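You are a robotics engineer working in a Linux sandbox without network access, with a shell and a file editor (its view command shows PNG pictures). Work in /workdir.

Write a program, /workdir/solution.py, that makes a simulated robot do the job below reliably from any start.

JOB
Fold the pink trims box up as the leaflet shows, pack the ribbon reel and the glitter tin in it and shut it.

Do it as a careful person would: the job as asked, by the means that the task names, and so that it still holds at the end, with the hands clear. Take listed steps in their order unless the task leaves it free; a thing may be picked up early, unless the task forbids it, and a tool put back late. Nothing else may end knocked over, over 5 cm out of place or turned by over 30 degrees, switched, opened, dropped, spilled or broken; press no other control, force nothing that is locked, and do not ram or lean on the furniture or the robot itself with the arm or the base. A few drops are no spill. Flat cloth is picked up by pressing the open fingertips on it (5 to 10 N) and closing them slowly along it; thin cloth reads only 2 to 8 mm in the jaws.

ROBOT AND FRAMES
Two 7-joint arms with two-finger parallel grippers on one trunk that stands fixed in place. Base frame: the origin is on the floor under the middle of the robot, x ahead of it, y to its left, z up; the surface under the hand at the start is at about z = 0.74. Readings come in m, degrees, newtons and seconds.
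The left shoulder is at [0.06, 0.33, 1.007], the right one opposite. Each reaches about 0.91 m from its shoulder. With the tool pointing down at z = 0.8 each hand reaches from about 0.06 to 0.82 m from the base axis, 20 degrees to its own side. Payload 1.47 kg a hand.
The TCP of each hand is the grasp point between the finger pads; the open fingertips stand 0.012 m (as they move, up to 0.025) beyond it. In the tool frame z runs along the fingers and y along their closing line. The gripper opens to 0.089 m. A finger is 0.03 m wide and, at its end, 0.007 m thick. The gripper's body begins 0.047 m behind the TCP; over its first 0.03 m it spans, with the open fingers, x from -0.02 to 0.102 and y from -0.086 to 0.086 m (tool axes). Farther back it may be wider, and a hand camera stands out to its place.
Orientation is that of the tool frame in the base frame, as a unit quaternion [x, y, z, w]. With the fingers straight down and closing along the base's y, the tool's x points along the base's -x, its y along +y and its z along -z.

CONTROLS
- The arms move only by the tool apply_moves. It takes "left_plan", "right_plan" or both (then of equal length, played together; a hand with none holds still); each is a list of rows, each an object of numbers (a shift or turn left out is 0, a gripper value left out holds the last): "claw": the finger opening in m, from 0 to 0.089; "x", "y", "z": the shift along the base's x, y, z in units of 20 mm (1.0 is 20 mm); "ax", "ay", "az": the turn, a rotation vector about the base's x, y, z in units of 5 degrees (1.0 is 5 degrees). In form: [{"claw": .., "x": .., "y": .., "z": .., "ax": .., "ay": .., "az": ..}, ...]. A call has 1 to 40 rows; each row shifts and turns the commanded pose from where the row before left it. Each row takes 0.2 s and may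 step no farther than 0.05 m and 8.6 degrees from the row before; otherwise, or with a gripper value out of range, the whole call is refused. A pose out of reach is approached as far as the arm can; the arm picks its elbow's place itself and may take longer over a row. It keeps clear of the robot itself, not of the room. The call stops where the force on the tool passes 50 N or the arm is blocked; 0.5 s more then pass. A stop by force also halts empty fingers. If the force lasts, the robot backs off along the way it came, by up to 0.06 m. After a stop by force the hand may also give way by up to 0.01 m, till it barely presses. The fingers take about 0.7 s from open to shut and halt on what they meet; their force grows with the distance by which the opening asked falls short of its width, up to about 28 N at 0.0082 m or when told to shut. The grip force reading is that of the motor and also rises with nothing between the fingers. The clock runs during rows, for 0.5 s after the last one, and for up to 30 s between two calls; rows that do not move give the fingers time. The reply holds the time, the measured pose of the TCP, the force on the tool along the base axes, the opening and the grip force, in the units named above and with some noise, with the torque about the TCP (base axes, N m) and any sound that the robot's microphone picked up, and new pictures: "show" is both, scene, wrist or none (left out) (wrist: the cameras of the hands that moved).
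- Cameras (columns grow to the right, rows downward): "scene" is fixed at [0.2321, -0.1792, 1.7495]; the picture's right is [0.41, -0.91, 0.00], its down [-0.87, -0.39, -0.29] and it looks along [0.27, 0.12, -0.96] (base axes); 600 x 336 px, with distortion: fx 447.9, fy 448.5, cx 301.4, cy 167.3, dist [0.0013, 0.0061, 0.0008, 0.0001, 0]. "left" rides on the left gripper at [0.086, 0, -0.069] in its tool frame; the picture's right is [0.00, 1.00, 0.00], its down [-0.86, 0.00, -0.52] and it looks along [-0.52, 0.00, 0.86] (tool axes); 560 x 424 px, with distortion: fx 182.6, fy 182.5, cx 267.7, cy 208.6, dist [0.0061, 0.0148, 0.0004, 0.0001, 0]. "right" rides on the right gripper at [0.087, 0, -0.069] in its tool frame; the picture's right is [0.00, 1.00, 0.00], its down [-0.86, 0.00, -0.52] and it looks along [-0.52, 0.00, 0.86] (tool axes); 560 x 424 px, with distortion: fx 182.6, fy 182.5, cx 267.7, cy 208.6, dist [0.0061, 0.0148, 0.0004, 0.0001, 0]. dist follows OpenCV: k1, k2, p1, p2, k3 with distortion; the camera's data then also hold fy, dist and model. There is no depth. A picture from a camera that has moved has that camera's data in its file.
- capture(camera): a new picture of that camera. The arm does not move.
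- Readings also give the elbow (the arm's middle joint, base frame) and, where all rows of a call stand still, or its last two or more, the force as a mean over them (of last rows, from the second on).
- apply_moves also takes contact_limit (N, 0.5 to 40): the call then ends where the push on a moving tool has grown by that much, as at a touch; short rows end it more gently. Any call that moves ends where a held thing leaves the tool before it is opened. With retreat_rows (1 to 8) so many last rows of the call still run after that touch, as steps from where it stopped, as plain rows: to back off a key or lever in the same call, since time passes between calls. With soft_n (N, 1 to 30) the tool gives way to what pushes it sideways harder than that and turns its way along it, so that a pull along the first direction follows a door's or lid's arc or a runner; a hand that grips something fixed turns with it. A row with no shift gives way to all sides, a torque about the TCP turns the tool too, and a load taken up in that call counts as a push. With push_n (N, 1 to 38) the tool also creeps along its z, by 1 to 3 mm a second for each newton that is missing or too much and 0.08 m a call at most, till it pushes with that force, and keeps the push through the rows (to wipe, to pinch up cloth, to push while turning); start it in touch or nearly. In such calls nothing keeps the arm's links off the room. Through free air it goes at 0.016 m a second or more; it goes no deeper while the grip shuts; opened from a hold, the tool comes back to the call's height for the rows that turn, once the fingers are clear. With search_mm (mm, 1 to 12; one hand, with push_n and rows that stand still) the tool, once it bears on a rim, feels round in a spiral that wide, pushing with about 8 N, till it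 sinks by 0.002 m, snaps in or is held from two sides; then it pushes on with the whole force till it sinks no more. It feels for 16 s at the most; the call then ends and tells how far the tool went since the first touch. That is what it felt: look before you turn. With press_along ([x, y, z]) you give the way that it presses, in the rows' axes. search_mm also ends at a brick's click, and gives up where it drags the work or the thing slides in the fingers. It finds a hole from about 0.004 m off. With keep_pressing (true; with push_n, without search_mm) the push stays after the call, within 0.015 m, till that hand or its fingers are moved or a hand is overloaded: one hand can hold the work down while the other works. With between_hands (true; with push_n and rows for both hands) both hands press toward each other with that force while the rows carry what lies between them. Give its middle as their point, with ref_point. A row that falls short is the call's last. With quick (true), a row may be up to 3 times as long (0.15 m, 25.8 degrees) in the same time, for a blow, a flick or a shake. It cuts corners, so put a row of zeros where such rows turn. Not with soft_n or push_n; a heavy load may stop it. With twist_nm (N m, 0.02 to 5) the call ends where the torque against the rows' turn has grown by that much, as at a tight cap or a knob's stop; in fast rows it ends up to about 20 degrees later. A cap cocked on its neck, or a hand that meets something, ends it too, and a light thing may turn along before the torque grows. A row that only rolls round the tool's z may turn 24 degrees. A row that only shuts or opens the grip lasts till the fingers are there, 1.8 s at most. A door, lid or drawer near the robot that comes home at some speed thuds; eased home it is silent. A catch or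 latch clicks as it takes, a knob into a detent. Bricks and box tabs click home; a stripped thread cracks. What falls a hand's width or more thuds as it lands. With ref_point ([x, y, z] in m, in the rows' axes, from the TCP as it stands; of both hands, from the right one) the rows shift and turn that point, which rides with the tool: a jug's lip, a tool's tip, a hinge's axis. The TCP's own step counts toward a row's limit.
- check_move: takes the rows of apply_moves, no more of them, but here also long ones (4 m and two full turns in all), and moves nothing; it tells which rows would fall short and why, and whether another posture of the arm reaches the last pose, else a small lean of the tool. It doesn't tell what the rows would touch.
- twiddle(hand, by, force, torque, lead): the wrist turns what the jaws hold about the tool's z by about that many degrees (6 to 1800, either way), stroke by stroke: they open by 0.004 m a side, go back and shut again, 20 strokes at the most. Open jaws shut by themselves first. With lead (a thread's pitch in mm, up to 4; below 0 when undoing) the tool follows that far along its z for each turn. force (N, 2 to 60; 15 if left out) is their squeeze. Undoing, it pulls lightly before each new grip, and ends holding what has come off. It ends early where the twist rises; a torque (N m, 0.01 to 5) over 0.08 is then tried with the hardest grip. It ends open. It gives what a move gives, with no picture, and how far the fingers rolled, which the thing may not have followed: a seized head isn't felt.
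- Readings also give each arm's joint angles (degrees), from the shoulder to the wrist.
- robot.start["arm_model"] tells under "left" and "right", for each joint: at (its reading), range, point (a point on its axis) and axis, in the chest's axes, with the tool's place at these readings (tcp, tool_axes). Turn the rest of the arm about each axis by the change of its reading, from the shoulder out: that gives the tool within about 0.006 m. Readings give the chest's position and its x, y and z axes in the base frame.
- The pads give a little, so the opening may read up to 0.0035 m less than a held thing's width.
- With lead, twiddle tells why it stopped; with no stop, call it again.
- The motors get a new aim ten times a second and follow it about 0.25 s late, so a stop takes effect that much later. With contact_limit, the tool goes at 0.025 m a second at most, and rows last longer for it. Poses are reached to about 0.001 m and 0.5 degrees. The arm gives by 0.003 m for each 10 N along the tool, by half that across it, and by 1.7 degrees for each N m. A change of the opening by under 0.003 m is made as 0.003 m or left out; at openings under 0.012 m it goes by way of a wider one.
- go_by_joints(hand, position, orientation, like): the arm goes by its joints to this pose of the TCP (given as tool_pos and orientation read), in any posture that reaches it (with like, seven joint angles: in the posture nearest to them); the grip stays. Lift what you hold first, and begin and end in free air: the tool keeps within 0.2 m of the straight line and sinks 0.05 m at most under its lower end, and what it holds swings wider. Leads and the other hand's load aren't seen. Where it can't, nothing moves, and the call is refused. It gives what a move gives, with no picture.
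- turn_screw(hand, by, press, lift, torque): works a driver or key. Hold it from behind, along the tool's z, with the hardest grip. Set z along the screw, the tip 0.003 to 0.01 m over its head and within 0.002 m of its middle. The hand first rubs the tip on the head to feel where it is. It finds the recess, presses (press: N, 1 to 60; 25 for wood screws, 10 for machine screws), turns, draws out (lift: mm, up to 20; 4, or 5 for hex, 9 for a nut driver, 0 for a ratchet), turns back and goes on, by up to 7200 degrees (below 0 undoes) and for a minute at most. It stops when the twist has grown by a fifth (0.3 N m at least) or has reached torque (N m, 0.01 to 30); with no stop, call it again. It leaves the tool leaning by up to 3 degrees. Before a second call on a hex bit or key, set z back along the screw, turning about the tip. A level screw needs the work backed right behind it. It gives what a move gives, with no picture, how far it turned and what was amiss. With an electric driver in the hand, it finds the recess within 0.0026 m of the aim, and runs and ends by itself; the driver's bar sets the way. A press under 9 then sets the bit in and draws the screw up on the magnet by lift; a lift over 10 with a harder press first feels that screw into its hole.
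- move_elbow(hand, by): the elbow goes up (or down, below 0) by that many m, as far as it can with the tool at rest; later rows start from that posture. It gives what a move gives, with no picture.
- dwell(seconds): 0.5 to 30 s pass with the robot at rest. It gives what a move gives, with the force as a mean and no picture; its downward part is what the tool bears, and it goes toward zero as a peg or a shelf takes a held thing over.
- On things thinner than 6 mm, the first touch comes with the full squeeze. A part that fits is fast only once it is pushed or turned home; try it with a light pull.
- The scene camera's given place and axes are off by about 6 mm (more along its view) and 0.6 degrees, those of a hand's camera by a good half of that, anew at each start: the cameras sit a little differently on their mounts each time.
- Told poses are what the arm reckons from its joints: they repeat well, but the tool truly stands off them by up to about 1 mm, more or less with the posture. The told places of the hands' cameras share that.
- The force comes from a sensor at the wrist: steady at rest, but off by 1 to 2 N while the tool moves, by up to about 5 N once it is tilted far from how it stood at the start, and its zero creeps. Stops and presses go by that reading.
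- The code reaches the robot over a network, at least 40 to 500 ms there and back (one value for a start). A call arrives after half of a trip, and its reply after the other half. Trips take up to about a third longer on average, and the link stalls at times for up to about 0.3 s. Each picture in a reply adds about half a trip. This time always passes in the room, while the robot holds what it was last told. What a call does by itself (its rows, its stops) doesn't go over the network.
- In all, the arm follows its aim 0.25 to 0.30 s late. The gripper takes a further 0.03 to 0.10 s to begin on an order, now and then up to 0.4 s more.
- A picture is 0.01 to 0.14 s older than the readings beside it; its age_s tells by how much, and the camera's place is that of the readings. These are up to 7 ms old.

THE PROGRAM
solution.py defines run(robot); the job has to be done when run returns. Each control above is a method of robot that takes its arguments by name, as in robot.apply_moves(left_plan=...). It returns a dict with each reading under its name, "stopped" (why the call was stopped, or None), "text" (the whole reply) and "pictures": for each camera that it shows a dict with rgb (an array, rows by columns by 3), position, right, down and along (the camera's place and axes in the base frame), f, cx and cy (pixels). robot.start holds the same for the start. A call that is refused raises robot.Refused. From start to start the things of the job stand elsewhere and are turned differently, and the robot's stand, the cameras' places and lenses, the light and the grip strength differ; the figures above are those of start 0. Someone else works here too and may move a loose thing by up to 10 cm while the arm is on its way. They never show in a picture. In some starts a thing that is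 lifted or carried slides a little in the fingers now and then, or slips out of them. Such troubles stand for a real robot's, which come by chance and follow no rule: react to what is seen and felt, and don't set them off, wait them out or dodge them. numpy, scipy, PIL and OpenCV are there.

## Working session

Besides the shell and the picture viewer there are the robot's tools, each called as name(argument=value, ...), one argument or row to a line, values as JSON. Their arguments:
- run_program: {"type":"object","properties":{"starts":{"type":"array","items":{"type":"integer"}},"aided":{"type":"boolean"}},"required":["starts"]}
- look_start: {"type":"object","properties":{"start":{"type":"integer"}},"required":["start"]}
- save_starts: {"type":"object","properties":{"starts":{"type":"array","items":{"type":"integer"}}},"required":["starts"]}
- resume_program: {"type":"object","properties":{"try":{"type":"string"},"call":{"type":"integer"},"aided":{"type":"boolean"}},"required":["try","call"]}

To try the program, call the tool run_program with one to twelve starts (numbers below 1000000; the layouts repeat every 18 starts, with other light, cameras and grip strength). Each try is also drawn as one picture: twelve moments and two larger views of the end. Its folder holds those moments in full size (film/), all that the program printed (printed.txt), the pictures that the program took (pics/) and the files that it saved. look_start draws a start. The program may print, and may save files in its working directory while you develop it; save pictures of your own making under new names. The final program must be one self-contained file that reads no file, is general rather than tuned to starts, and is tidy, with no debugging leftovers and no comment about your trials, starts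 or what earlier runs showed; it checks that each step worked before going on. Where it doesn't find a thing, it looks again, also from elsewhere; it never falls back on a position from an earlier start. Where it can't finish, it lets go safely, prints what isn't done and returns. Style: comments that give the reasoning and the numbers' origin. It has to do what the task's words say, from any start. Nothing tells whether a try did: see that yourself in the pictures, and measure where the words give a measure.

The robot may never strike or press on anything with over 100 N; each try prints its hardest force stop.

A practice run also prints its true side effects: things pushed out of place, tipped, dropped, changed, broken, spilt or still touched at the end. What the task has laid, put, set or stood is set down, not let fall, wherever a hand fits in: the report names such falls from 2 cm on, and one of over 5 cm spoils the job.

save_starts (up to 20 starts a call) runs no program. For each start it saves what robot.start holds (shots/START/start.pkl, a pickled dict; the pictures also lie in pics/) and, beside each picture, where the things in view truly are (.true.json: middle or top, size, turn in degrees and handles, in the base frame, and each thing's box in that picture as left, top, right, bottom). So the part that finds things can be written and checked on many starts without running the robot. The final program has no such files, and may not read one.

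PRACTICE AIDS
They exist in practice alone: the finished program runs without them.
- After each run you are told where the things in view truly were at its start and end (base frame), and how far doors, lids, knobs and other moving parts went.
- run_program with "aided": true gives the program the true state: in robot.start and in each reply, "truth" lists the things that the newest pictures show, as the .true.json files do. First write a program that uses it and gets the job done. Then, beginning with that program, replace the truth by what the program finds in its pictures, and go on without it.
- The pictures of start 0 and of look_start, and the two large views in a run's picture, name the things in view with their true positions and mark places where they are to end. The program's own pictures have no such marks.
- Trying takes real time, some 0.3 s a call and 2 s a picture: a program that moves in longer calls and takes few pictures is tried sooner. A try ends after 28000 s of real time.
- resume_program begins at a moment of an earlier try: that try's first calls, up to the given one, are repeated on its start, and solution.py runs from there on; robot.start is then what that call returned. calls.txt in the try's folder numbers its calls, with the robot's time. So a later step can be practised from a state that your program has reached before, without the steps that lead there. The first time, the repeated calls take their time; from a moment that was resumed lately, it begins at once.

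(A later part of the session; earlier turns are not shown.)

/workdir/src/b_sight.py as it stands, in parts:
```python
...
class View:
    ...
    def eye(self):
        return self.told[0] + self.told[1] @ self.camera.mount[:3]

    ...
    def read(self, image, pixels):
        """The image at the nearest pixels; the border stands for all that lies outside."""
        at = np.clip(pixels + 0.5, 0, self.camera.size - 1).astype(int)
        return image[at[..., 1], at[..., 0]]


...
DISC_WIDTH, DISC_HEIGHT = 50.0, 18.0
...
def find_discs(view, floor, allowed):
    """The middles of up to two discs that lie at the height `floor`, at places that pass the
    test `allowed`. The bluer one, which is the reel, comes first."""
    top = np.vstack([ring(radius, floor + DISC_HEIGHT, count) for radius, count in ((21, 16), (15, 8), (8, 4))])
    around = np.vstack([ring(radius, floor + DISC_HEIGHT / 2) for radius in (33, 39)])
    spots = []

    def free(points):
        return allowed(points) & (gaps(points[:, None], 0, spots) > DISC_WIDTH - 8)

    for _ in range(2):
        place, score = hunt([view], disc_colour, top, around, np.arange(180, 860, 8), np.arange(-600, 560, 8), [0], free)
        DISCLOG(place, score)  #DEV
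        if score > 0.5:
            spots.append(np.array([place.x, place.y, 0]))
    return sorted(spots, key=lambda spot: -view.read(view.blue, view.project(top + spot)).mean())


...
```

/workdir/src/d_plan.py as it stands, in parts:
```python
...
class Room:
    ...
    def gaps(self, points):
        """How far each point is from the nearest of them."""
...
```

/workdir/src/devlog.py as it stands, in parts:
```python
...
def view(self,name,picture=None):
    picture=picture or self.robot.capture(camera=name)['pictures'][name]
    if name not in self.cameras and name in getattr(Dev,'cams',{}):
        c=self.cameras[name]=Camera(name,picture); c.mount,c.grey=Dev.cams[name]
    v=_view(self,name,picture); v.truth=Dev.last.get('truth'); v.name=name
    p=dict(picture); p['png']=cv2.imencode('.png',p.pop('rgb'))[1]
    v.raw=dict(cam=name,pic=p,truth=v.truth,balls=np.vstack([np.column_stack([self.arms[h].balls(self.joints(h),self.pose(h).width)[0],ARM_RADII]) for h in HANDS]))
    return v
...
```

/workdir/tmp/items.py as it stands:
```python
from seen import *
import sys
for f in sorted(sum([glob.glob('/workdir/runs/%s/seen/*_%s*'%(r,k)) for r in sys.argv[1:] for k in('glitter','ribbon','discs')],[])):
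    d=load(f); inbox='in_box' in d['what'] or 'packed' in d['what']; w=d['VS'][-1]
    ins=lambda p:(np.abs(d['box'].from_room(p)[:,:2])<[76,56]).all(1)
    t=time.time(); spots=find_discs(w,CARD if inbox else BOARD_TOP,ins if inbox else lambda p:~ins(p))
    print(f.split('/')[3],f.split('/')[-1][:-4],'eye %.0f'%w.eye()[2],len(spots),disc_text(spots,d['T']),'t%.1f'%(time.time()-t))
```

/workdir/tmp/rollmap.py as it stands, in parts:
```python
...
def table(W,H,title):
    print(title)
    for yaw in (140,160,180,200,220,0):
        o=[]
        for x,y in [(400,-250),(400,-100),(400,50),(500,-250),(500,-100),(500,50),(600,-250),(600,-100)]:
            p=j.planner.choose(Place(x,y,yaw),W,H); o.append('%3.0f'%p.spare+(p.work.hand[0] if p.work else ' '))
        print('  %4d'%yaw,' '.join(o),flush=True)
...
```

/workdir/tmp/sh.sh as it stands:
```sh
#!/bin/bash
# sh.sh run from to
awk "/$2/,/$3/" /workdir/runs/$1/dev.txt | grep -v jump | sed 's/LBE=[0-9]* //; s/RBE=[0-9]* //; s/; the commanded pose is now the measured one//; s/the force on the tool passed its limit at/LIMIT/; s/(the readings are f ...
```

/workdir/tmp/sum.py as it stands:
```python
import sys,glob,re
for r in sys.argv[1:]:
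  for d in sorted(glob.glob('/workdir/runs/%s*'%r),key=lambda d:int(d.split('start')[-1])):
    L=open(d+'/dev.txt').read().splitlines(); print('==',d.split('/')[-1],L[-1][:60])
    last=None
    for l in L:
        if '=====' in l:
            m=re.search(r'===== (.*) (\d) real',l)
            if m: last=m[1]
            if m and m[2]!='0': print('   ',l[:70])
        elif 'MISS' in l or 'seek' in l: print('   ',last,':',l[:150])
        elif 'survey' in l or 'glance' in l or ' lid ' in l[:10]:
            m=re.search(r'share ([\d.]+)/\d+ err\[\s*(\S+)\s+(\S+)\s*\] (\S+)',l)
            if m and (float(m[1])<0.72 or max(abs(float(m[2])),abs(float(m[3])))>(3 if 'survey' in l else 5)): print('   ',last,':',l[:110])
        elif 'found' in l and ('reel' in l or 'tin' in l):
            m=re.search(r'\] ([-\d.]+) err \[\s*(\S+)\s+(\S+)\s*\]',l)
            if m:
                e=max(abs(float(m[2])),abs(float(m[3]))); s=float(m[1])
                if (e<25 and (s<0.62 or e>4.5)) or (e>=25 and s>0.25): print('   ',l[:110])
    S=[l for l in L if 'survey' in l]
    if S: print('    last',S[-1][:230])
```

```bash
cd /workdir; python - <<'E'
import re
p='src/b_sight.py'; s=open(p).read()
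s=s.replace('''    def free(points):
        return allowed(points) & (gaps(points[:, None], 0, spots) > DISC_WIDTH - 8)
''','''    def free(points):
        # More than 45 degrees from straight down, the picture shows the room beyond the table.
        below = np.linalg.norm(points - view.eye() * [1, 1, 0], axis=1) < view.eye()[2]
        return below & allowed(points) & (gaps(points[:, None], 0, spots) > DISC_WIDTH - 8)
''').replace("if score > 0.5:","if score > 0.58:")
open(p,'w').write(s)
p='tmp/sum.py'; s=open(p).read()
i=s.index("        elif 'found' in l and"); j=s.index("    S=[l for")
s=s[:i]+'''        elif ' discs ' in l:
            bad='ORDER' in l
            for sc,nm in re.findall(r' ([-\\d.]+):(\\S+)',l):
                if 'NONE' in nm: bad|=float(sc)>0.45
                else: bad|=float(sc)<0.68 or float(nm.split('~')[1])>5
            if bad: print('   ',last,':',l[:110])
'''+s[j:]
open(p,'w').write(s)
E
cd tmp; python items.py '058*' '057*' '05[0-6]*' 2>&1 | tail -40; cd ..; cat > solution.py <<'E'
import sys; sys.path.insert(0,'/workdir/src')
from g_job import *
Dev.tries=3
E
nproc; free -g
```

```text
056_start0 394_ribbon_reel_in_box eye 308 0  0.07:NONE(565,-32) 0.07:NONE(565,-32) t0.0
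056_start0 397_ribbon_reel eye 268 2  0.87:reel~0.8 0.82:tin~4.1 t0.1
056_start0 401_ribbon_reel eye 203 2  0.86:reel~2.6 0.77:tin~1.4 t0.0
056_start0 415_glitter_tin_in_box eye 308 1  1.00:reel~0.5 0.06:NONE(564,-86) t0.0
056_start0 415_ribbon_reel_in_box eye 308 1  1.00:reel~0.5 0.06:NONE(564,-86) t0.0
056_start0 418_glitter_tin eye 268 1  0.85:tin~4.6 0.35:NONE(304,20) t0.1
056_start0 422_glitter_tin eye 204 1  0.92:tin~3.9 0.39:NONE(424,16) t0.0
056_start0 427_glitter_tin_in_box eye 309 1  1.00:reel~0.5 0.06:NONE(565,-83) t0.0
056_start0 430_glitter_tin eye 267 1  0.83:tin~3.3 0.35:NONE(302,1) t0.1
056_start0 434_glitter_tin eye 195 1  0.92:tin~2.6 0.37:NONE(391,79) t0.0
056_start0 438_glitter_tin_in_box eye 308 1  1.00:reel~0.5 0.07:NONE(564,-117) t0.0
057_start0 418_glitter_tin eye 268 1  0.74:tin~3.7 0.36:NONE(418,139) t0.1
057_start0 422_glitter_tin eye 204 1  0.86:tin~4.1 0.37:NONE(422,14) t0.0
057_start0 436_glitter_tin_in_box eye 308 2  1.00:reel~0.7 0.73:tin~3.9 t0.0
058_start5 385_ribbon_reel_in_box eye 297 0  0.03:NONE(453,-33) 0.03:NONE(453,-33) t0.0
058_start5 388_ribbon_reel eye 256 2  0.97:reel~1.4 0.82:tin~2.3 t0.1
058_start5 392_ribbon_reel eye 191 2  0.92:reel~2.6 0.79:tin~3.3 t0.0
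058_start5 406_ribbon_reel_in_box eye 297 1  0.95:reel~3.5 0.04:NONE(435,-26) t0.0
058_start5 412_ribbon_reel eye 297 0  0.41:NONE(261,-27) 0.41:NONE(261,-27) t0.1
058_start5 416_ribbon_reel eye 192 0  0.39:NONE(610,-127) 0.39:NONE(610,-127) t0.0
058_start5 429_ribbon_reel_in_box eye 297 1  0.98:reel~4.3 0.03:NONE(413,-147) t0.0
058_start5 435_ribbon_reel eye 296 0  0.41:NONE(266,-126) 0.41:NONE(266,-126) t0.1
058_start5 439_ribbon_reel eye 191 0  0.37:NONE(462,-28) 0.37:NONE(462,-28) t0.0
058_start5 453_ribbon_reel_in_box eye 296 1  0.94:reel~2.8 0.05:NONE(477,-206) t0.0
2
               total        used        free      shared  buff/cache   available
Mem:               3           0           3           0           0           3
Swap:              0           0           0
```

run_program(
  starts=[1,3,5,8,9,12],
  aided=true,
)

```text
start 1: the program ran to its end; ended at 1028 s after 458 calls; force stops 0; side effects: trims box lid is still touched; picture: runs/060_start1/film.png
truly, at the start (base frame, m): pink trims box middle [0.593, -0.159, 0.741], turned 144.0 degrees; ribbon reel middle [0.617, 0.14, 0.755], turned 53.0 degrees; pink trims box inside top [0.592, -0.16, 0.743], turned 144.0 degrees; glitter tin middle [0.545, 0.194, 0.754], turned 53.0 degrees; pink trims box right lid wing middle [0.393, -0.253, 0.741], turned to 0.0 degrees (shut 90.0, open 0.0); pink trims box right back ear middle [0.441, -0.169, 0.741], turned to 0.0 degrees (shut 90.0, open 0.0); pink trims box lid middle [0.481, -0.314, 0.741], turned to -0.0 degrees (shut 90.0, open 0.0); pink trims box back wall middle [0.536, -0.238, 0.741], turned to -0.0 degrees (shut 90.0, open 0.0); ribbon board middle [0.581, 0.167, 0.743], turned 53.0 degrees; pink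 trims box right side middle [0.498, -0.089, 0.741], turned to -0.0 degrees (shut 90.0, open 0.0); pink trims box lid flap middle [0.429, -0.385, 0.741], turned to 0.0 degrees (shut 90.0, open 0.0); pink trims box left lid wing middle [0.566, -0.379, 0.741], turned to 0.0 degrees (shut 90.0, open 0.0); pink trims box right front ear middle [0.555, -0.011, 0.741], turned to -0.0 degrees (shut 90.0, open 0.0); pink trims box left back ear middle [0.632, -0.307, 0.741], turned to 0.0 degrees (shut 90.0, open 0.0); pink trims box front wall middle [0.651, -0.079, 0.741], turned to -0.0 degrees (shut 90.0, open 0.0); pink trims box left side middle [0.689, -0.228, 0.741], turned to -0.0 degrees (shut 90.0, open 0.0)
truly, at the end (base frame, m): pink trims box middle [0.605, 0.01, 0.741], turned 160.0 degrees; ribbon reel middle [0.573, 0.021, 0.752], turned 53.0 degrees; glitter tin middle [0.636, -0.003, 0.751], turned 54.0 degrees; pink trims box lid flap middle [0.608, 0.018, 0.901], turned to 76.6 degrees (shut 90.0, open 0.0); pink trims box lid middle [0.589, -0.034, 0.851], turned to 41.3 degrees (shut 90.0, open 0.0); pink trims box right lid wing middle [0.516, 0.012, 0.843], turned to 98.5 degrees (shut 90.0, open 0.0); pink trims box wall top middle [0.628, 0.074, 0.795], turned to 82.2 degrees (shut 90.0, open 0.0); pink trims box left lid wing middle [0.674, -0.045, 0.843], turned to 98.5 degrees (shut 90.0, open 0.0); pink trims box inner wall middle [0.627, 0.071, 0.769], turned to 97.0 degrees (shut 90.0, open 0.0); pink trims box front wall middle [0.63, 0.077, 0.768], turned to 89.5 degrees (shut 90.0, open 0.0); pink trims box left front ear middle [0.687, 0.053, 0.768], turned to 89.6 degrees (shut 90.0, open 0.0); pink trims box right side middle [0.519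, 0.041, 0.768], turned to 89.9 degrees (shut 90.0, open 0.0); pink trims box left side middle [0.691, -0.022, 0.768], turned to 89.6 degrees (shut 90.0, open 0.0); pink trims box back wall middle [0.579, -0.062, 0.768], turned to 79.8 degrees (shut 90.0, open 0.0); pink trims box right back ear middle [0.523, -0.034, 0.768], turned to 89.0 degrees (shut 90.0, open 0.0); pink trims box left back ear middle [0.64, -0.076, 0.768], turned to 89.0 degrees (shut 90.0, open 0.0)
truly, parts that move: pink trims box right lid wing turns from 90 (shut) to 0 (open) degrees: 0 at the start, 0 to 172 on the way, 98.5 at the end; pink trims box right back ear turns from 90 (shut) to 0 (open) degrees: 0 at the start, 0 to 151.4 on the way, 89 at the end; pink trims box lid turns from 90 (shut) to 0 (open) degrees: -0 at the start, -0.1 to 60.4 on the way, 41.3 at the end; pink trims box back wall turns from 90 (shut) to 0 (open) degrees: -0 at the start, -0.1 to 90.5 on the way, 79.8 at the end; pink trims box right side turns from 90 (shut) to 0 (open) degrees: -0 at the start, -0 to 127.1 on the way, 89.9 at the end; pink trims box lid flap turns from 90 (shut) to 0 (open) degrees: 0 at the start, 0 to 129.9 on the way, 76.6 at the end; pink trims box left lid wing turns from 90 (shut) to 0 (open) degrees: 0 at the start, 0 to 172 on the way, 98.5 at the end; pink trims box right front ear turns from 90 (shut) to 0 (open) degrees: -0 at the start, -0 to 141.5 on the way, 89.6 at the end
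While trying to shut the lid: the right hand was stopped: out of reach.
While looking at the box: the right hand was stopped: out of reach.
While looking at the box: the right hand was stopped: out of reach.
While looking at the box: the right hand was stopped: out of reach.
While looking at the box: the right hand was stopped: out of reach.
While looking at the box: the right hand was stopped: out of reach.
Stopped: the box does not look as it should. Not done: shut the lid.
The hands could not be sent away: the right hand was stopped: out of reach.

start 3: the program ran to its end; ended at 819 s after 402 calls; force stops 0; side effects: none; picture: runs/060_start3/film.png
truly, at the start (base frame, m): pink trims box middle [0.529, -0.085, 0.741], turned -147.0 degrees; ribbon reel middle [0.619, 0.218, 0.755], turned 68.0 degrees; pink trims box inside top [0.53, -0.086, 0.743], turned -147.0 degrees; glitter tin middle [0.535, 0.252, 0.754], turned 68.0 degrees; pink trims box right side middle [0.429, -0.149, 0.741], turned to -0.0 degrees (shut 90.0, open 0.0); pink trims box right back ear middle [0.482, -0.231, 0.741], turned to 0.0 degrees (shut 90.0, open 0.0); pink trims box right front ear middle [0.377, -0.066, 0.741], turned to -0.0 degrees (shut 90.0, open 0.0); pink trims box back wall middle [0.582, -0.168, 0.741], turned to -0.0 degrees (shut 90.0, open 0.0); pink trims box front wall middle [0.476, -0.002, 0.741], turned to -0.0 degrees (shut 90.0, open 0.0); pink trims box wall top middle [0.46, 0.023, 0.741], turned to -0.0 degrees (shut 90.0, open 0.0); pink trims box right lid wing middle [0.544, -0.306, 0.741], turned to 0.0 degrees (shut 90.0, open 0.0); pink trims box inner wall middle [0.444, 0.048, 0.741], turned to -0.0 degrees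 (shut 90.0, open 0.0); pink trims box lid middle [0.632, -0.246, 0.741], turned to 0.0 degrees (shut 90.0, open 0.0); pink trims box left side middle [0.628, -0.021, 0.741], turned to -0.0 degrees (shut 90.0, open 0.0); pink trims box left back ear middle [0.681, -0.103, 0.741], turned to 0.0 degrees (shut 90.0, open 0.0); ribbon board middle [0.577, 0.235, 0.743], turned 68.0 degrees
truly, at the end (base frame, m): pink trims box middle [0.53, 0.037, 0.741], turned 179.0 degrees; ribbon reel middle [0.495, 0.039, 0.752], turned 68.0 degrees; pink trims box inside top [0.53, 0.035, 0.743], turned 179.0 degrees; glitter tin middle [0.563, 0.038, 0.751], turned 67.0 degrees; pink trims box wall top middle [0.531, 0.105, 0.795], turned to 83.3 degrees (shut 90.0, open 0.0); pink trims box lid flap middle [0.528, -0.074, 0.919], turned to 77.6 degrees (shut 90.0, open 0.0); pink trims box inner wall middle [0.531, 0.101, 0.769], turned to 95.9 degrees (shut 90.0, open 0.0); pink trims box front wall middle [0.531, 0.108, 0.768], turned to 89.5 degrees (shut 90.0, open 0.0); pink trims box left front ear middle [0.593, 0.104, 0.769], turned to 89.6 degrees (shut 90.0, open 0.0); pink trims box right lid wing middle [0.444, -0.063, 0.852], turned to 98.2 degrees (shut 90.0, open 0.0); pink trims box lid middle [0.528, -0.083, 0.845], turned to 33.8 degrees (shut 90.0, open 0.0); pink trims box right side middle [0.438, 0.038, 0.768], turned to 89.3 degrees (shut 90.0, open 0.0); pink trims box left lid wing middle [0.613, -0.065, 0.852], turned to 98.2 degrees (shut 90.0, open 0.0); pink trims box left side middle [0.622, 0.035, 0.768], turned to 88.8 degrees (shut 90.0, open 0.0); pink trims box right back ear middle [0.466, -0.033, 0.768], turned to 86.3 degrees (shut 90.0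, open 0.0); pink trims box left back ear middle [0.592, -0.033, 0.769], turned to 88.0 degrees (shut 90.0, open 0.0)
truly, parts that move: pink trims box right side turns from 90 (shut) to 0 (open) degrees: -0 at the start, -0 to 129.9 on the way, 89.3 at the end; pink trims box right back ear turns from 90 (shut) to 0 (open) degrees: 0 at the start, 0 to 142.7 on the way, 86.3 at the end; pink trims box right front ear turns from 90 (shut) to 0 (open) degrees: -0 at the start, -0 to 139.7 on the way, 89.6 at the end; pink trims box back wall turns from 90 (shut) to 0 (open) degrees: -0 at the start, -1 to 90.5 on the way, 69.9 at the end; pink trims box front wall turns from 90 (shut) to 0 (open) degrees: -0 at the start, -0 to 90 on the way, 89.5 at the end; pink trims box wall top turns from 90 (shut) to 0 (open) degrees: -0 at the start, -0 to 96.9 on the way, 83.3 at the end; pink trims box right lid wing turns from 90 (shut) to 0 (open) degrees: 0 at the start, 0 to 172 on the way, 98.2 at the end; pink trims box inner wall turns from 90 (shut) to 0 (open) degrees: -0 at the start, -0 to 109.1 on the way, 95.9 at the end
While trying to shut the lid: the right hand was stopped: out of reach.
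While looking at the box: the right hand was stopped: out of reach.
While looking at the box: the right hand was stopped: out of reach.
While looking at the box: the right hand was stopped: out of reach.
While looking at the box: the right hand was stopped: out of reach.
While looking at the box: the right hand was stopped: out of reach.
Stopped: the box does not look as it should. Not done: shut the lid.
The hands could not be sent away: the right hand was stopped: out of reach.

start 5: the program ran to its end; ended at 1056 s after 428 calls; force stops 0; side effects: none; picture: runs/060_start5/film.png
truly, at the start (base frame, m): pink trims box middle [0.46, -0.197, 0.741], turned -34.0 degrees; ribbon reel middle [0.433, 0.257, 0.755], turned -150.0 degrees; pink trims box inside top [0.461, -0.196, 0.743], turned -34.0 degrees; glitter tin middle [0.478, 0.179, 0.754], turned -150.0 degrees; pink trims box right side middle [0.558, -0.263, 0.741], turned to -0.0 degrees (shut 90.0, open 0.0); pink trims box right back ear middle [0.613, -0.182, 0.741], turned to 0.0 degrees (shut 90.0, open 0.0); pink trims box back wall middle [0.515, -0.116, 0.741], turned to -0.0 degrees (shut 90.0, open 0.0); pink trims box right front ear middle [0.503, -0.344, 0.741], turned to -0.0 degrees (shut 90.0, open 0.0); pink trims box front wall middle [0.405, -0.278, 0.741], turned to -0.0 degrees (shut 90.0, open 0.0); pink trims box right lid wing middle [0.658, -0.096, 0.741], turned to 0.0 degrees (shut 90.0, open 0.0); pink trims box lid middle [0.567, -0.039, 0.741], turned to 0.0 degrees (shut 90.0, open 0.0); ribbon board middle [0.456, 0.218, 0.743], turned -150.0 degrees; pink trims box wall top middle [0.388, -0.303, 0.741], turned to -0.0 degrees (shut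 90.0, open 0.0); pink trims box left side middle [0.362, -0.131, 0.741], turned to -0.0 degrees (shut 90.0, open 0.0); pink trims box left back ear middle [0.417, -0.05, 0.741], turned to 0.0 degrees (shut 90.0, open 0.0); pink trims box inner wall middle [0.372, -0.328, 0.741], turned to 0.0 degrees (shut 90.0, open 0.0)
truly, at the end (base frame, m): pink trims box middle [0.441, -0.121, 0.741], turned -40.0 degrees; ribbon board middle [0.456, 0.218, 0.743], turned -150.0 degrees
truly, parts that move: pink trims box right side turns from 90 (shut) to 0 (open) degrees: -0 at the start, -0 to 131 on the way, 89.7 at the end; pink trims box right back ear turns from 90 (shut) to 0 (open) degrees: 0 at the start, 0 to 151.7 on the way, 89.5 at the end; pink trims box back wall turns from 90 (shut) to 0 (open) degrees: -0 at the start, -0.2 to 90.5 on the way, 87.7 at the end; pink trims box right front ear turns from 90 (shut) to 0 (open) degrees: -0 at the start, -0 to 136.8 on the way, 89.6 at the end; pink trims box front wall turns from 90 (shut) to 0 (open) degrees: -0 at the start, -0 to 89.9 on the way, 89.5 at the end; pink trims box right lid wing turns from 90 (shut) to 0 (open) degrees: 0 at the start, 0 to 172 on the way, 98.7 at the end; pink trims box lid turns from 90 (shut) to 0 (open) degrees: 0 at the start, -0.1 to 92.9 on the way, 92.9 at the end; pink trims box wall top turns from 90 (shut) to 0 (open) degrees: -0 at the start, -0 to 97 on the way, 82.7 at the end
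The box is folded, packed and shut.

start 8: the program ran to its end; ended at 1050 s after 435 calls; force stops 0; side effects: none; picture: runs/060_start8/film.png
truly, at the start (base frame, m): pink trims box middle [0.345, -0.152, 0.741], turned 174.0 degrees; ribbon reel middle [0.325, 0.138, 0.755], turned 4.0 degrees; pink trims box inside top [0.345, -0.153, 0.743], turned 174.0 degrees; glitter tin middle [0.319, 0.228, 0.754], turned 4.0 degrees; ribbon board middle [0.322, 0.183, 0.743], turned 4.0 degrees; pink trims box front wall middle [0.356, -0.054, 0.741], turned to -0.0 degrees (shut 90.0, open 0.0); pink trims box wall top middle [0.359, -0.024, 0.741], turned to -0.0 degrees (shut 90.0, open 0.0); pink trims box left front ear middle [0.473, -0.068, 0.741], turned to -0.0 degrees (shut 90.0, open 0.0); pink trims box left side middle [0.463, -0.165, 0.741], turned to -0.0 degrees (shut 90.0, open 0.0); pink trims box inner wall middle [0.362, 0.005, 0.741], turned to -0.0 degrees (shut 90.0, open 0.0); pink trims box back wall middle [0.334, -0.249, 0.741], turned to -0.0 degrees (shut 90.0, open 0.0); pink trims box right front ear middle [0.238, -0.042, 0.741], turned to -0.0 degrees (shut 90.0, open 0.0); pink trims box right side middle [0.228, -0.139, 0.741], turned to -0.0 degrees (shut 90.0, open 0.0); pink trims box left back ear middle [0.452, -0.261, 0.741], turned to 0.0 degrees (shut 90.0, open 0.0); pink trims box right back ear middle [0.217, -0.236, 0.741], turned to 0.0 degrees (shut 90.0, open 0.0); pink trims box lid middle [0.324, -0.342, 0.741], turned to 0.0 degrees (shut 90.0, open 0.0)
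truly, at the end (base frame, m): pink trims box middle [0.434, -0.015, 0.741], turned 179.0 degrees; ribbon board middle [0.322, 0.183, 0.743], turned 4.0 degrees; pink trims box wall top middle [0.436, 0.054, 0.795], turned to 83.9 degrees (shut 90.0, open 0.0); pink trims box front wall middle [0.436, 0.057, 0.768], turned to 89.5 degrees (shut 90.0, open 0.0); pink trims box inner wall middle [0.436, 0.05, 0.769], turned to 95.3 degrees (shut 90.0, open 0.0); pink trims box lid flap middle [0.436, 0.046, 0.769], turned to 86.3 degrees (shut 90.0, open 0.0); pink trims box left front ear middle [0.498, 0.052, 0.768], turned to 89.6 degrees (shut 90.0, open 0.0); pink trims box right side middle [0.343, -0.013, 0.768], turned to 89.6 degrees (shut 90.0, open 0.0); pink trims box lid middle [0.434, -0.022, 0.793], turned to 93.5 degrees (shut 90.0, open 0.0)
truly, parts that move: pink trims box front wall turns from 90 (shut) to 0 (open) degrees: -0 at the start, -0 to 90 on the way, 89.5 at the end; pink trims box wall top turns from 90 (shut) to 0 (open) degrees: -0 at the start, -0 to 97.2 on the way, 83.9 at the end; pink trims box left front ear turns from 90 (shut) to 0 (open) degrees: -0 at the start, -0 to 137.6 on the way, 89.6 at the end; pink trims box left side turns from 90 (shut) to 0 (open) degrees: -0 at the start, -0 to 131.3 on the way, 89.6 at the end; pink trims box inner wall turns from 90 (shut) to 0 (open) degrees: -0 at the start, -0 to 109.1 on the way, 95.3 at the end; pink trims box back wall turns from 90 (shut) to 0 (open) degrees: -0 at the start, -0.3 to 90.5 on the way, 87.7 at the end; pink trims box right front ear turns from 90 (shut) to 0 (open) degrees: -0 at the start, -0 to 138.9 on the way, 89.6 at the end; pink trims box right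 side turns from 90 (shut) to 0 (open) degrees: -0 at the start, -0 to 129.1 on the way, 89.6 at the end
While trying to fold up the left side: the left arm found no way: it found no way there; nothing moved.
The box is folded, packed and shut.

start 9: the program ran to its end; ended at 925 s after 460 calls; force stops 1, the hardest at 53 N; side effects: none; picture: runs/060_start9/film.png
truly, at the start (base frame, m): pink trims box middle [0.664, -0.196, 0.741], turned 168.0 degrees; ribbon reel middle [0.541, 0.086, 0.755], turned 130.0 degrees; pink trims box inside top [0.663, -0.198, 0.743], turned 168.0 degrees; glitter tin middle [0.472, 0.028, 0.754], turned 130.0 degrees; pink trims box right back ear middle [0.528, -0.267, 0.741], turned to 0.0 degrees (shut 90.0, open 0.0); pink trims box right lid wing middle [0.518, -0.364, 0.741], turned to 0.0 degrees (shut 90.0, open 0.0); pink trims box right side middle [0.548, -0.171, 0.741], turned to -0.0 degrees (shut 90.0, open 0.0); pink trims box back wall middle [0.643, -0.292, 0.741], turned to -0.0 degrees (shut 90.0, open 0.0); pink trims box lid middle [0.624, -0.383, 0.741], turned to 0.0 degrees (shut 90.0, open 0.0); ribbon board middle [0.507, 0.057, 0.743], turned 130.0 degrees; pink trims box lid flap middle [0.605, -0.47, 0.741], turned to 0.0 degrees (shut 90.0, open 0.0); pink trims box right front ear middle [0.569, -0.076, 0.741], turned to -0.0 degrees (shut 90.0, open 0.0); pink trims box left lid wing middle [0.727, -0.409, 0.741], turned to 0.0 degrees (shut 90.0, open 0.0); pink trims box left back ear middle [0.759, -0.316, 0.741], turned to 0.0 degrees (shut 90.0, open 0.0); pink trims box front wall middle [0.685, -0.1, 0.741], turned to -0.0 degrees (shut 90.0, open 0.0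); pink trims box left side middle [0.779, -0.221, 0.741], turned to -0.0 degrees (shut 90.0, open 0.0)
truly, at the end (base frame, m): pink trims box middle [0.522, -0.108, 0.741], turned 179.0 degrees; ribbon reel middle [0.486, -0.107, 0.752], turned 130.0 degrees; pink trims box inside top [0.522, -0.11, 0.743], turned 179.0 degrees; glitter tin middle [0.56, -0.11, 0.751], turned 129.0 degrees; pink trims box right lid wing middle [0.436, -0.203, 0.851], turned to 98.1 degrees (shut 90.0, open 0.0); ribbon board middle [0.507, 0.058, 0.743], turned 130.0 degrees
truly, parts that move: pink trims box right back ear turns from 90 (shut) to 0 (open) degrees: 0 at the start, 0 to 154.7 on the way, 89.3 at the end; pink trims box right lid wing turns from 90 (shut) to 0 (open) degrees: 0 at the start, 0 to 172 on the way, 98.1 at the end; pink trims box right side turns from 90 (shut) to 0 (open) degrees: -0 at the start, -0 to 123.2 on the way, 89.7 at the end; pink trims box back wall turns from 90 (shut) to 0 (open) degrees: -0 at the start, -0.6 to 90.5 on the way, 46.1 at the end; pink trims box lid turns from 90 (shut) to 0 (open) degrees: 0 at the start, -0.1 to 73.1 on the way, 37.2 at the end; pink trims box lid flap turns from 90 (shut) to 0 (open) degrees: 0 at the start, 0 to 129.1 on the way, 76.8 at the end; pink trims box right front ear turns from 90 (shut) to 0 (open) degrees: -0 at the start, -0 to 136 on the way, 89.6 at the end; pink trims box left lid wing turns from 90 (shut) to 0 (open) degrees: 0 at the start, 0 to 172 on the way, 98.2 at the end
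While trying to shut the lid: the right hand was stopped: stopped in row 9 (right hand): the force on the tool passed its limit at 53 N (the readings are from after the stop); the commanded pose is now the measured one.
While trying to shut the lid: the box is not where it was.
While trying to shut the lid: the box is not where it was.
Stopped: dev stop. Not done: shut the lid.

start 12: the program ran to its end; ended at 1154 s after 475 calls; force stops 0; side effects: none; picture: runs/060_start12/film.png
truly, at the start (base frame, m): pink trims box middle [0.426, -0.142, 0.741], turned 175.0 degrees; ribbon reel middle [0.437, 0.113, 0.755], turned -11.0 degrees; pink trims box inside top [0.426, -0.144, 0.743], turned 175.0 degrees; glitter tin middle [0.454, 0.202, 0.754], turned -11.0 degrees; pink trims box back wall middle [0.418, -0.24, 0.741], turned to -0.0 degrees (shut 90.0, open 0.0); pink trims box left side middle [0.544, -0.152, 0.741], turned to -0.0 degrees (shut 90.0, open 0.0); pink trims box front wall middle [0.434, -0.044, 0.741], turned to -0.0 degrees (shut 90.0, open 0.0); pink trims box right side middle [0.308, -0.133, 0.741], turned to -0.0 degrees (shut 90.0, open 0.0); pink trims box wall top middle [0.437, -0.015, 0.741], turned to -0.0 degrees (shut 90.0, open 0.0); pink trims box left back ear middle [0.536, -0.249, 0.741], turned to 0.0 degrees (shut 90.0, open 0.0); pink trims box left front ear middle [0.552, -0.055, 0.741], turned to -0.0 degrees (shut 90.0, open 0.0); pink trims box right back ear middle [0.3, -0.23, 0.741], turned to 0.0 degrees (shut 90.0, open 0.0); pink trims box inner wall middle [0.439, 0.015, 0.741], turned to 0.0 degrees (shut 90.0, open 0.0); pink trims box right front ear middle [0.317, -0.035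, 0.741], turned to -0.0 degrees (shut 90.0, open 0.0); ribbon board middle [0.445, 0.158, 0.743], turned -11.0 degrees; trims box leaflet middle [0.712, -0.208, 0.873], turned -104.0 degrees
truly, at the end (base frame, m): pink trims box middle [0.449, 0.003, 0.741], turned 179.0 degrees; ribbon reel middle [0.414, 0.004, 0.752], turned -11.0 degrees; pink trims box inside top [0.449, 0.001, 0.743], turned 179.0 degrees; glitter tin middle [0.483, 0.001, 0.751], turned -11.0 degrees; ribbon board middle [0.444, 0.174, 0.743], turned -8.0 degrees; pink trims box wall top middle [0.451, 0.071, 0.795], turned to 83.5 degrees (shut 90.0, open 0.0); pink trims box front wall middle [0.451, 0.075, 0.768], turned to 89.5 degrees (shut 90.0, open 0.0); pink trims box inner wall middle [0.45, 0.068, 0.769], turned to 95.7 degrees (shut 90.0, open 0.0); pink trims box right side middle [0.358, 0.005, 0.768], turned to 90.0 degrees (shut 90.0, open 0.0); pink trims box left front ear middle [0.513, 0.07, 0.768], turned to 89.6 degrees (shut 90.0, open 0.0); pink trims box lid flap middle [0.448, -0.061, 0.929], turned to 29.2 degrees (shut 90.0, open 0.0); pink trims box right lid wing middle [0.364, -0.068, 0.846], turned to 98.9 degrees (shut 90.0, open 0.0)
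truly, parts that move: pink trims box back wall turns from 90 (shut) to 0 (open) degrees: -0 at the start, -0.7 to 90.5 on the way, 49.9 at the end; pink trims box left side turns from 90 (shut) to 0 (open) degrees: -0 at the start, -0 to 129.8 on the way, 89.1 at the end; pink trims box front wall turns from 90 (shut) to 0 (open) degrees: -0 at the start, -0 to 89.9 on the way, 89.5 at the end; pink trims box right side turns from 90 (shut) to 0 (open) degrees: -0 at the start, -0 to 129.5 on the way, 90 at the end; pink trims box wall top turns from 90 (shut) to 0 (open) degrees: -0 at the start, -0 to 97 on the way, 83.5 at the end; pink trims box left back ear turns from 90 (shut) to 0 (open) degrees: 0 at the start, 0 to 154.5 on the way, 88.3 at the end; pink trims box left front ear turns from 90 (shut) to 0 (open) degrees: -0 at the start, -0 to 137.4 on the way, 89.6 at the end; pink trims box right back ear turns from 90 (shut) to 0 (open) degrees: 0 at the start, 0 to 148.9 on the way, 87.2 at the end
While trying to pack the ribbon reel: the fingers met something on their way down.
While trying to pack the ribbon reel: the fingers met something on their way down.
While trying to shut the lid: the box is not where it was.
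While trying to shut the lid: the box is not where it was.
Stopped: dev stop. Not done: shut the lid.
```

```bash
cd /workdir; python tmp/sum.py 060; for s in 1 3; do echo == $s; tmp/sh.sh 060_start$s "shut the lid 0" "===== end" 200 | head -50; done
```

```text
== 060_start1 #458 ===== end real 1338 sim 1028
    #81 ===== fold up the left side 1 real 247 sim 204
    fold up the right lid wing : #270 glance 596 -133 180.0 share 0.71/108 err[-1.2 -1.9] 0.1
    pack the ribbon reel : #389 discs loose 2  0.89:reel~2.3 0.87:tin~5.2
    pack the ribbon reel : #398 glance 593 -18 159.8 share 0.65/98 err[ 0.7 -0.4] -0.1
    shut the lid : #451 lid 598 -17 160.1 share 0.57/158 err[-3.1  0.9] 0.3 | FW=86/90 WT=81/82 IW=100/97 BW=91/90 lid=43/44 LF=7
    shut the lid : #452 MISS the right hand was stopped: out of reach
    last #428 survey 595 -18 159.8 share 0.93/372 err[-0.4 -0.9] 0.0 | FW=88/90 WT=80/82 IW=99/97 LF=77/? RS=88/89 RLW=98/98 RBE=87/87 RFE=90/90 LS=91/90 LLW=98/? LBE=88/88 LFE=89/90
== 060_start3 #402 ===== end real 1123 sim 819
    pack the ribbon reel : #332 discs loose 2  0.84:tin~6.1 0.82:reel~2.9
    pack the ribbon reel : #341 glance 532 30 179.1 share 0.68/108 err[-0.9 -1.7] 0.0
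    pack the glitter tin : #353 discs loose 1  0.85:tin~6.8 0.37:NONE(412,110)
    pack the glitter tin : #357 discs close 1  0.82:tin~6.0
    shut the lid : #396 MISS the right hand was stopped: out of reach
    last #371 survey 533 30 179.1 share 0.96/390 err[-1.7 -1.7] 0.1 | FW=89/90 WT=80/83 IW=99/96 LF=76/? RS=89/90 RLW=97/98 RBE=83/82 RFE=90/90 LS=90/89 LLW=100/98 LBE=88/87 LFE=89/90
== 060_start5 #428 ===== end real 1412 sim 1056
    pack the glitter tin : #380 glance 460 -106 320.5 share 0.63/92 err[-1.   0.3] 0.0
    shut the lid : #414 lid 451 -116 320.3 share 0.70/150 err[ 1.3 -3.6] -0.2 | FW=91/90 WT=80/83 IW=99/96 BW=88/90 lid=42/41 LF=
    last #427 survey 441 -120 320.0 share 0.90/295 err[-0.5  0.9] 0.0 | FW=85/90 WT=80/83 IW=99/96 BW=86/88 lid=92/93 LF=90/87 RS=88/90 RLW=90/99 RBE=90/90 RFE=90/90 LS=92/90 LLW=90/99 LBE=90/90 LFE=90/? | best 88/90/90/90/90/90/90:0 85/84
== 060_start8 #435 ===== end real 1402 sim 1050
    fold up the left side : #58 MISS the left arm found no way: it found no way there; nothing moved
    #63 ===== fold up the left side 1 real 186 sim 150
    pack the glitter tin : #387 glance 433 -29 179.3 share 0.64/102 err[ 0.3 -0.1] -0.1
    shut the lid : #400 glance 434 -34 180.0 share 0.74/154 err[-0.8  5.3] 0.6
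    shut the lid : #420 lid 434 -23 179.4 share 0.57/217 err[-0.1 -1.9] 0.1 | FW=90/90 WT=80/84 IW=99/95 BW=87/90 lid=46/43 LF=73
    last #434 survey 434 -13 178.6 share 0.91/300 err[ 0.1 -1.9] -0.1 | FW=90/90 WT=80/84 IW=99/95 BW=82/88 lid=93/94 LF=90/86 RS=90/90 RLW=90/99 RBE=90/? RFE=86/? LS=91/90 LLW=89/99 LBE=90/90 LFE=85/90 | best 88/90/90/90/90/90/90:0 85/84/
== 060_start9 #460 ===== end real 1212 sim 925
    pack the ribbon reel : #382 glance 517 -135 179.6 share 0.70/92 err[1.8 0.7] 0.0
    pack the glitter tin : #403 glance 520 -135 179.6 share 0.70/92 err[-1.2  0.3] 0.0
    shut the lid : #415 glance 519 -137 179.8 share 0.68/135 err[0.1 2.7] 0.2
    shut the lid : #435 lid 520 -129 180.1 share 0.48/129 err[-1.  -0.5] 0.4 | FW=88/90 WT=79/81 IW=98/98 BW=89/90 lid=43/43 LF=7
    shut the lid : #439 MISS the right hand was stopped: stopped in row 9 (right hand): the force on the tool passed its limit at 53 N (the readings are from after the s
    shut the lid : #444 survey 524 -103 179.2 share 0.71/407 err[-1.3 -5.8] 0.3 | FW=91/90 WT=79/94 IW=97/85 BW=71/46 lid=-/37 LF
    #444 ===== shut the lid 1 real 1176 sim 897
    shut the lid : #448 glance 525 -81 177.8 share 0.76/132 err[ -2.1 -27.5] -1.2
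    shut the lid : #448 MISS the box is not where it was
    shut the lid : #452 survey 524 -102 179.1 share 0.74/408 err[-1.1 -6. ] 0.2 | FW=92/90 WT=80/94 IW=98/85 BW=72/46 lid=-/37 LF
    #452 ===== shut the lid 2 real 1193 sim 910
    shut the lid : #455 glance 525 -81 177.6 share 0.68/133 err[ -2.2 -27.2] -1.4
    shut the lid : #455 MISS the box is not where it was
    shut the lid : #459 survey 523 -104 179.2 share 0.70/387 err[-1.1 -4.1] 0.2 | FW=90/90 WT=79/94 IW=97/85 BW=72/46 lid=-/37 LF
    #459 ===== shut the lid 3 real 1209 sim 921
    last #459 survey 523 -104 179.2 share 0.70/387 err[-1.1 -4.1] 0.2 | FW=90/90 WT=79/94 IW=97/85 BW=72/46 lid=-/37 LF=84/77 RS=88/90 RLW=101/98 RBE=88/89 RFE=86/? LS=91/90 LLW=104/98 LBE=87/87 LFE=85/?
== 060_start12 #475 ===== end real 1543 sim 1154
    find the box : #3 seek box [ 428.2 -250.1   46.9] 0.76
    find the box : #5 seek leaflet [985.1  -7.8 -12.7] 0.51
    pack the ribbon reel : #341 MISS the fingers met something on their way down
    #347 ===== pack the ribbon reel 1 real 1127 sim 826
    pack the ribbon reel : #356 MISS the fingers met something on their way down
    #362 ===== pack the ribbon reel 2 real 1158 sim 851
    pack the ribbon reel : #365 discs loose 2  0.92:tin~5.1 0.77:reel~1.1
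    pack the ribbon reel : #374 glance 442 -4 180.5 share 0.66/108 err[0.4 2.1] 0.1
    pack the glitter tin : #395 glance 444 -3 180.2 share 0.64/106 err[-1.1  0.5] -0.2
    shut the lid : #440 survey 446 -2 179.3 share 0.72/274 err[-0.7  6.8] -0.7 | FW=83/90 WT=77/84 IW=98/96 BW=59/50 lid=40/52 LF
    #440 ===== shut the lid 1 real 1454 sim 1077
    shut the lid : #449 glance 449 -19 181.0 share 0.76/231 err[-2.8 23.3] 1.6
    shut the lid : #449 MISS the box is not where it was
    shut the lid : #457 survey 448 -2 178.4 share 0.81/276 err[-0.5  6. ] -0.9 | FW=84/90 WT=77/84 IW=98/96 BW=57/50 lid=43/52 LF
    #457 ===== shut the lid 2 real 1499 sim 1113
    shut the lid : #466 glance 451 -21 180.5 share 0.71/200 err[-2.4 24.2] 1.7
    shut the lid : #466 MISS the box is not where it was
    shut the lid : #474 survey 450 -4 177.9 share 0.82/267 err[-0.5  6.7] -0.9 | FW=84/90 WT=77/84 IW=98/96 BW=57/50 lid=43/52 LF
    #474 ===== shut the lid 3 real 1541 sim 1150
    last #474 survey 450 -4 177.9 share 0.82/267 err[-0.5  6.7] -0.9 | FW=84/90 WT=77/84 IW=98/96 BW=57/50 lid=43/52 LF=47/29 RS=91/90 RLW=99/99 RBE=87/87 RFE=90/? LS=90/89 LLW=95/99 LBE=88/88 LFE=90/90
== 1
#428 ===== shut the lid 0 real 1261 sim 974
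#428 plan right hinge[ 0.  71.5] along[-1.  0.] cam[-1.  0.] score 13 spare 18 hold [ 91.5 -18.   32. ] z[  0.  69. -72.] x[  0. -72. -69.]
#430   l tip[ 402.7 -243.7  217.5] e[-0.6 -0.3 -0.2] F[-0.6 -0.7 -0.1] w36
#432 glance 594 -20 159.7 share 0.80/124 err[-0.5  1.2] -0.1
#433   l tip[ 95.3 -18.3  77.4] e[ 0.8 -0.3  0.4] F[-1.3 -1.3  0.9] w36
#434   l tip[ 94.8 -18.3  32.5] e[ 0.3 -0.3  0.5] F[-1.6 -1.5  0.8] w36
#435   l tip[ 92.1 -19.   31.9] e[ 0.6 -1.   0.1] F[-1.1 -1.8  0.9] w3
#437 glance 593 -17 160.3 share 0.84/172 err[ 0.9 -0.3] 0.4
#438   r tip[ -3.9 222.3 117.3] e[-0.2  0.2  0.2] F[ 0.4  0.1 -0.5] w89
#439   r tip[ -3.7 242.3  63.4] e[-0.1  0.6  0.1] F[ 0.2  0.2 -0.6] w89
#440   r tip[ -3.8 225.6  16.4] e[-0.1  0.6  0.1] F[ 0.2  0.3 -0.7] w89
#441   r tip[ -3.7 223.2   9.1] e[0.  0.1 0.2] F[ 0.3  0.1 -0.3] w89
#442   r tip[ -3.8 223.3   8.7] e[-0.1  0.2  0.4] F[ 0.6 -0.1  2. ] w89
#443   r tip[ -3.3 215.7   8.8] e[ 0.4  2.5 -0.1] F[-0.2  3.4  1.1] w89
#444   r tip[  0.1  29.8 189.9] e[ 0.   0.1 -0.8] F[ 0.4  1.4 -0.7] w89
#445   r tip[  0.3 -56.9 130.3] e[ 0.2  0.1 -0.4] F[0.1 0.8 0.7] w89 BW=90 FW=90 IW=97 LFE=90 LLW=99 lid=45 LF=77 RLW=98 RS=90 WT=82
#446   l tip[ 91.  -18.3  31.5] e[ 0.2 -0.5  0. ] F[-1.2 -1.4  0.8] w24
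#447   l tip[ 90.6 -66.1  82.4] e[0.  0.1 0.3] F[-1.3 -1.4  0.9] w24
#448   l tip[  90.3 -186.1  122.1] e[-0.3  0.2  0. ] F[-1.  -1.5  0.8] w24
#451 lid 598 -17 160.1 share 0.57/158 err[-3.1  0.9] 0.3 | FW=86/90 WT=81/82 IW=100/97 BW=91/90 lid=43/44 LF=72/77 RS=90/90 RLW=98/98 RBE=87/90 RFE=90/? LS=85/90 LLW=98/99 LBE=83/90 LFE=89/90
#452   r tip[  0.1 -57.3  93.3] e[  0.1 -11.3  -7.8] F[ 0.  -0.1  1.4] w80 BW=90 FW=90 IW=97 LFE=90 LLW=99 LS=90 lid=60 LF=77 RLW=98 RS=90 WT=82 :: right hand out of reach, approached as far as the ar
#452 MISS the right hand was stopped: out of reach
#453   r tip[  1.2 -56.3 103.7] e[   1.     1.  -161.2] F[0.2 0.1 1.1] w80 :: right hand out of reach, approached as far as the arm can: row 1 (row 1: the arm is stretched; short by 0.023 m and 0.0 de
#454   r tip[  2.7 -54.3 114.4] e[   1.5    2.  -150.5] F[0.9 0.7 1.2] w80 :: right hand out of reach, approached as far as the arm can: row 1 (row 1: the arm is stretched; short by 0.022 m and 0.0 de
#455   r tip[  3.8 -53.8 124.3] e[   1.2    0.4 -140.7] F[ 0.2 -0.2  0.7] w80 :: right hand out of reach, approached as far as the arm can: row 1 (row 1: the arm is stretched; short by 0.02 m and 0.0 
#456   r tip[  4.8 -52.6 133.1] e[   0.9    1.3 -131.8] F[0.1 0.3 0.3] w80 :: right hand out of reach, approached as far as the arm can: row 1 (row 1: the arm is stretched; short by 0.019 m and 0.0 de
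#457   r tip[  5.4 -51.6 143.6] e[   0.7    1.  -121.3] F[0.1 0.3 0.2] w80 :: right hand out of reach, approached as far as the arm can: row 1 (row 1: the arm is stretched; short by 0.022 m and 0.0 de
#458   r tip[  6.6 -50.4 152.6] e[   1.1    1.3 -112.2] F[ 0.4 -0.2 -0.1] w80 :: right hand out of reach, approached as far as the arm can: row 1 (row 1: the arm is stretched; short by 0.021 m and 0.0
#458 ===== end real 1338 sim 1028
== 3
#371 ===== shut the lid 0 real 1041 sim 769
#371 plan right hinge[ 0.  71.5] along[-1.  0.] cam[-1.  0.] score 26 spare 35 hold [ 91.5 -18.   32. ] z[  0.  69. -72.] x[  0. -72. -69.]
#373   l tip[ 238.3 -316.1  218. ] e[-0.3 -0.2  0.3] F[ 1.3 -0.5 -0.5] w36
#375 glance 531 29 179.5 share 0.82/158 err[0.7 0. ] 0.5
#376   l tip[ 94.3 -17.9  77.1] e[-0.1  0.1  0.1] F[ 1.5 -0.8 -0.9] w36
#377   l tip[ 94.4 -18.   32. ] e[-0.  0. -0.] F[ 1.3 -0.7 -0.7] w36
#378   l tip[ 91.2 -17.6  31.7] e[-0.2  0.3 -0.1] F[ 1.6 -0.3 -0.5] w3
#380 glance 533 29 179.1 share 0.86/164 err[-1.2  0.7] -0.3
#381   r tip[ -3.5 222.5 117.2] e[0.1 0.4 0. ] F[-0.4 -0.1 -0.5] w89
#382   r tip[ -3.4 242.2  63.5] e[0.3 0.3 0. ] F[-0.4 -0.3 -0.5] w89
#383   r tip[ -3.4 225.1  16.1] e[ 0.3 -0.  -0.4] F[-0.3 -0.6 -0.7] w89
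#384   r tip[ -3.6 223.1   9.7] e[ 0.1 -0.   0.6] F[-0.4 -0.  -0.7] w89
#385   r tip[ -3.8 223.    9.4] e[-0.1 -0.1  1.1] F[-0.3 -0.4  1.6] w89
#386   r tip[ -4.  215.6   9.2] e[-0.2  2.5  0.3] F[-0.3  3.1  1.2] w89
#387   r tip[ -0.1  30.  191.1] e[-0.1  0.4  0.2] F[ 0.3  1.  -0.4] w89
#388   r tip[ -0.1 -56.4 130.2] e[-0.1  0.5 -0.5] F[-0.9  0.4  0.9] w89 BW=90 FW=90 IW=96 LFE=90 LLW=98 LS=89 lid=45 LF=77 RLW=98 RS=89 WT=83
#389   l tip[ 91.6 -17.4  31.7] e[-0.2  0.3  0.2] F[ 1.2 -0.5 -0.4] w24
#390   l tip[ 92.9 -65.9  81.8] e[ 0.7  0.2 -0.1] F[ 1.4 -0.5 -0.5] w24
#391   l tip[  92.4 -186.5  121.8] e[ 0.2 -0.5 -0.1] F[ 1.4 -0.1 -0.5] w24
#394 lid 534 30 179.8 share 0.78/255 err[-1.4  1.2] 0.6 | FW=87/90 WT=80/83 IW=99/96 BW=91/90 lid=43/44 LF=74/77 RS=89/89 RLW=98/98 RBE=84/90 RFE=90/? LS=90/89 LLW=102/98 LBE=86/? LFE=90/90
#395   r tip[ -0.3 -43.6  94.3] e[-0.3 -0.1  0.2] F[-1.  -0.6  0.5] w48 BW=90 FW=90 IW=96 LFE=90 LLW=98 LS=89 lid=63 LF=87 RLW=98 RS=89 WT=83
#396   r tip[ -0.6 -40.1  81.2] e[-0.5  2.6  8.4] F[-2.2 -1.6  4.8] w37 BW=90 FW=90 IW=96 LFE=90 LLW=98 LS=89 lid=71 LF=97 RLW=98 RS=89 WT=83 :: right hand out of reach, approached as far as the arm c
#396 MISS the right hand was stopped: out of reach
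#397   r tip[  2.1 -39.1  97.8] e[   2.7    1.  -169.3] F[-1.4  0.1  0.1] w36 :: right hand out of reach, approached as far as the arm can: row 1 (row 1: the arm is stretched; short by 0.011 m and 0.0
#398   r tip[  4.2 -36.5 118. ] e[   2.1    2.6 -149. ] F[-0.7  0.7 -0.3] w36 :: right hand out of reach, approached as far as the arm can: row 1 (row 1: the arm is stretched; short by 0.012 m and 0.0
#399   r tip[  4.5 -36.8 129.4] e[   0.4   -0.2 -137.6] F[-1.  -0.2  0.2] w36 :: right hand out of reach, approached as far as the arm can: row 1 (row 1: the arm is stretched; short by 0.02 m and 0.0 
#400   r tip[  6.2 -34.4 139.8] e[   1.7    2.3 -127. ] F[-0.6  0.2 -0.7] w36 :: right hand out of reach, approached as far as the arm can: row 1 (row 1: the arm is stretched; short by 0.024 m and 0.0
#401   r tip[  7.7 -33.1 148.9] e[   1.5    1.3 -117.9] F[-0.9  0.2 -0.2] w36 :: right hand out of reach, approached as far as the arm can: row 1 (row 1: the arm is stretched; short by 0.022 m and 0.0
#402   r tip[  9.6 -31.8 158. ] e[   1.9    1.3 -108.9] F[-0.8  0.2 -0.8] w36 :: right hand out of reach, approached as far as the arm can: row 1 (row 1: the arm is stretched; short by 0.02 m and 0.0 
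#402 ===== end real 1123 sim 819
```

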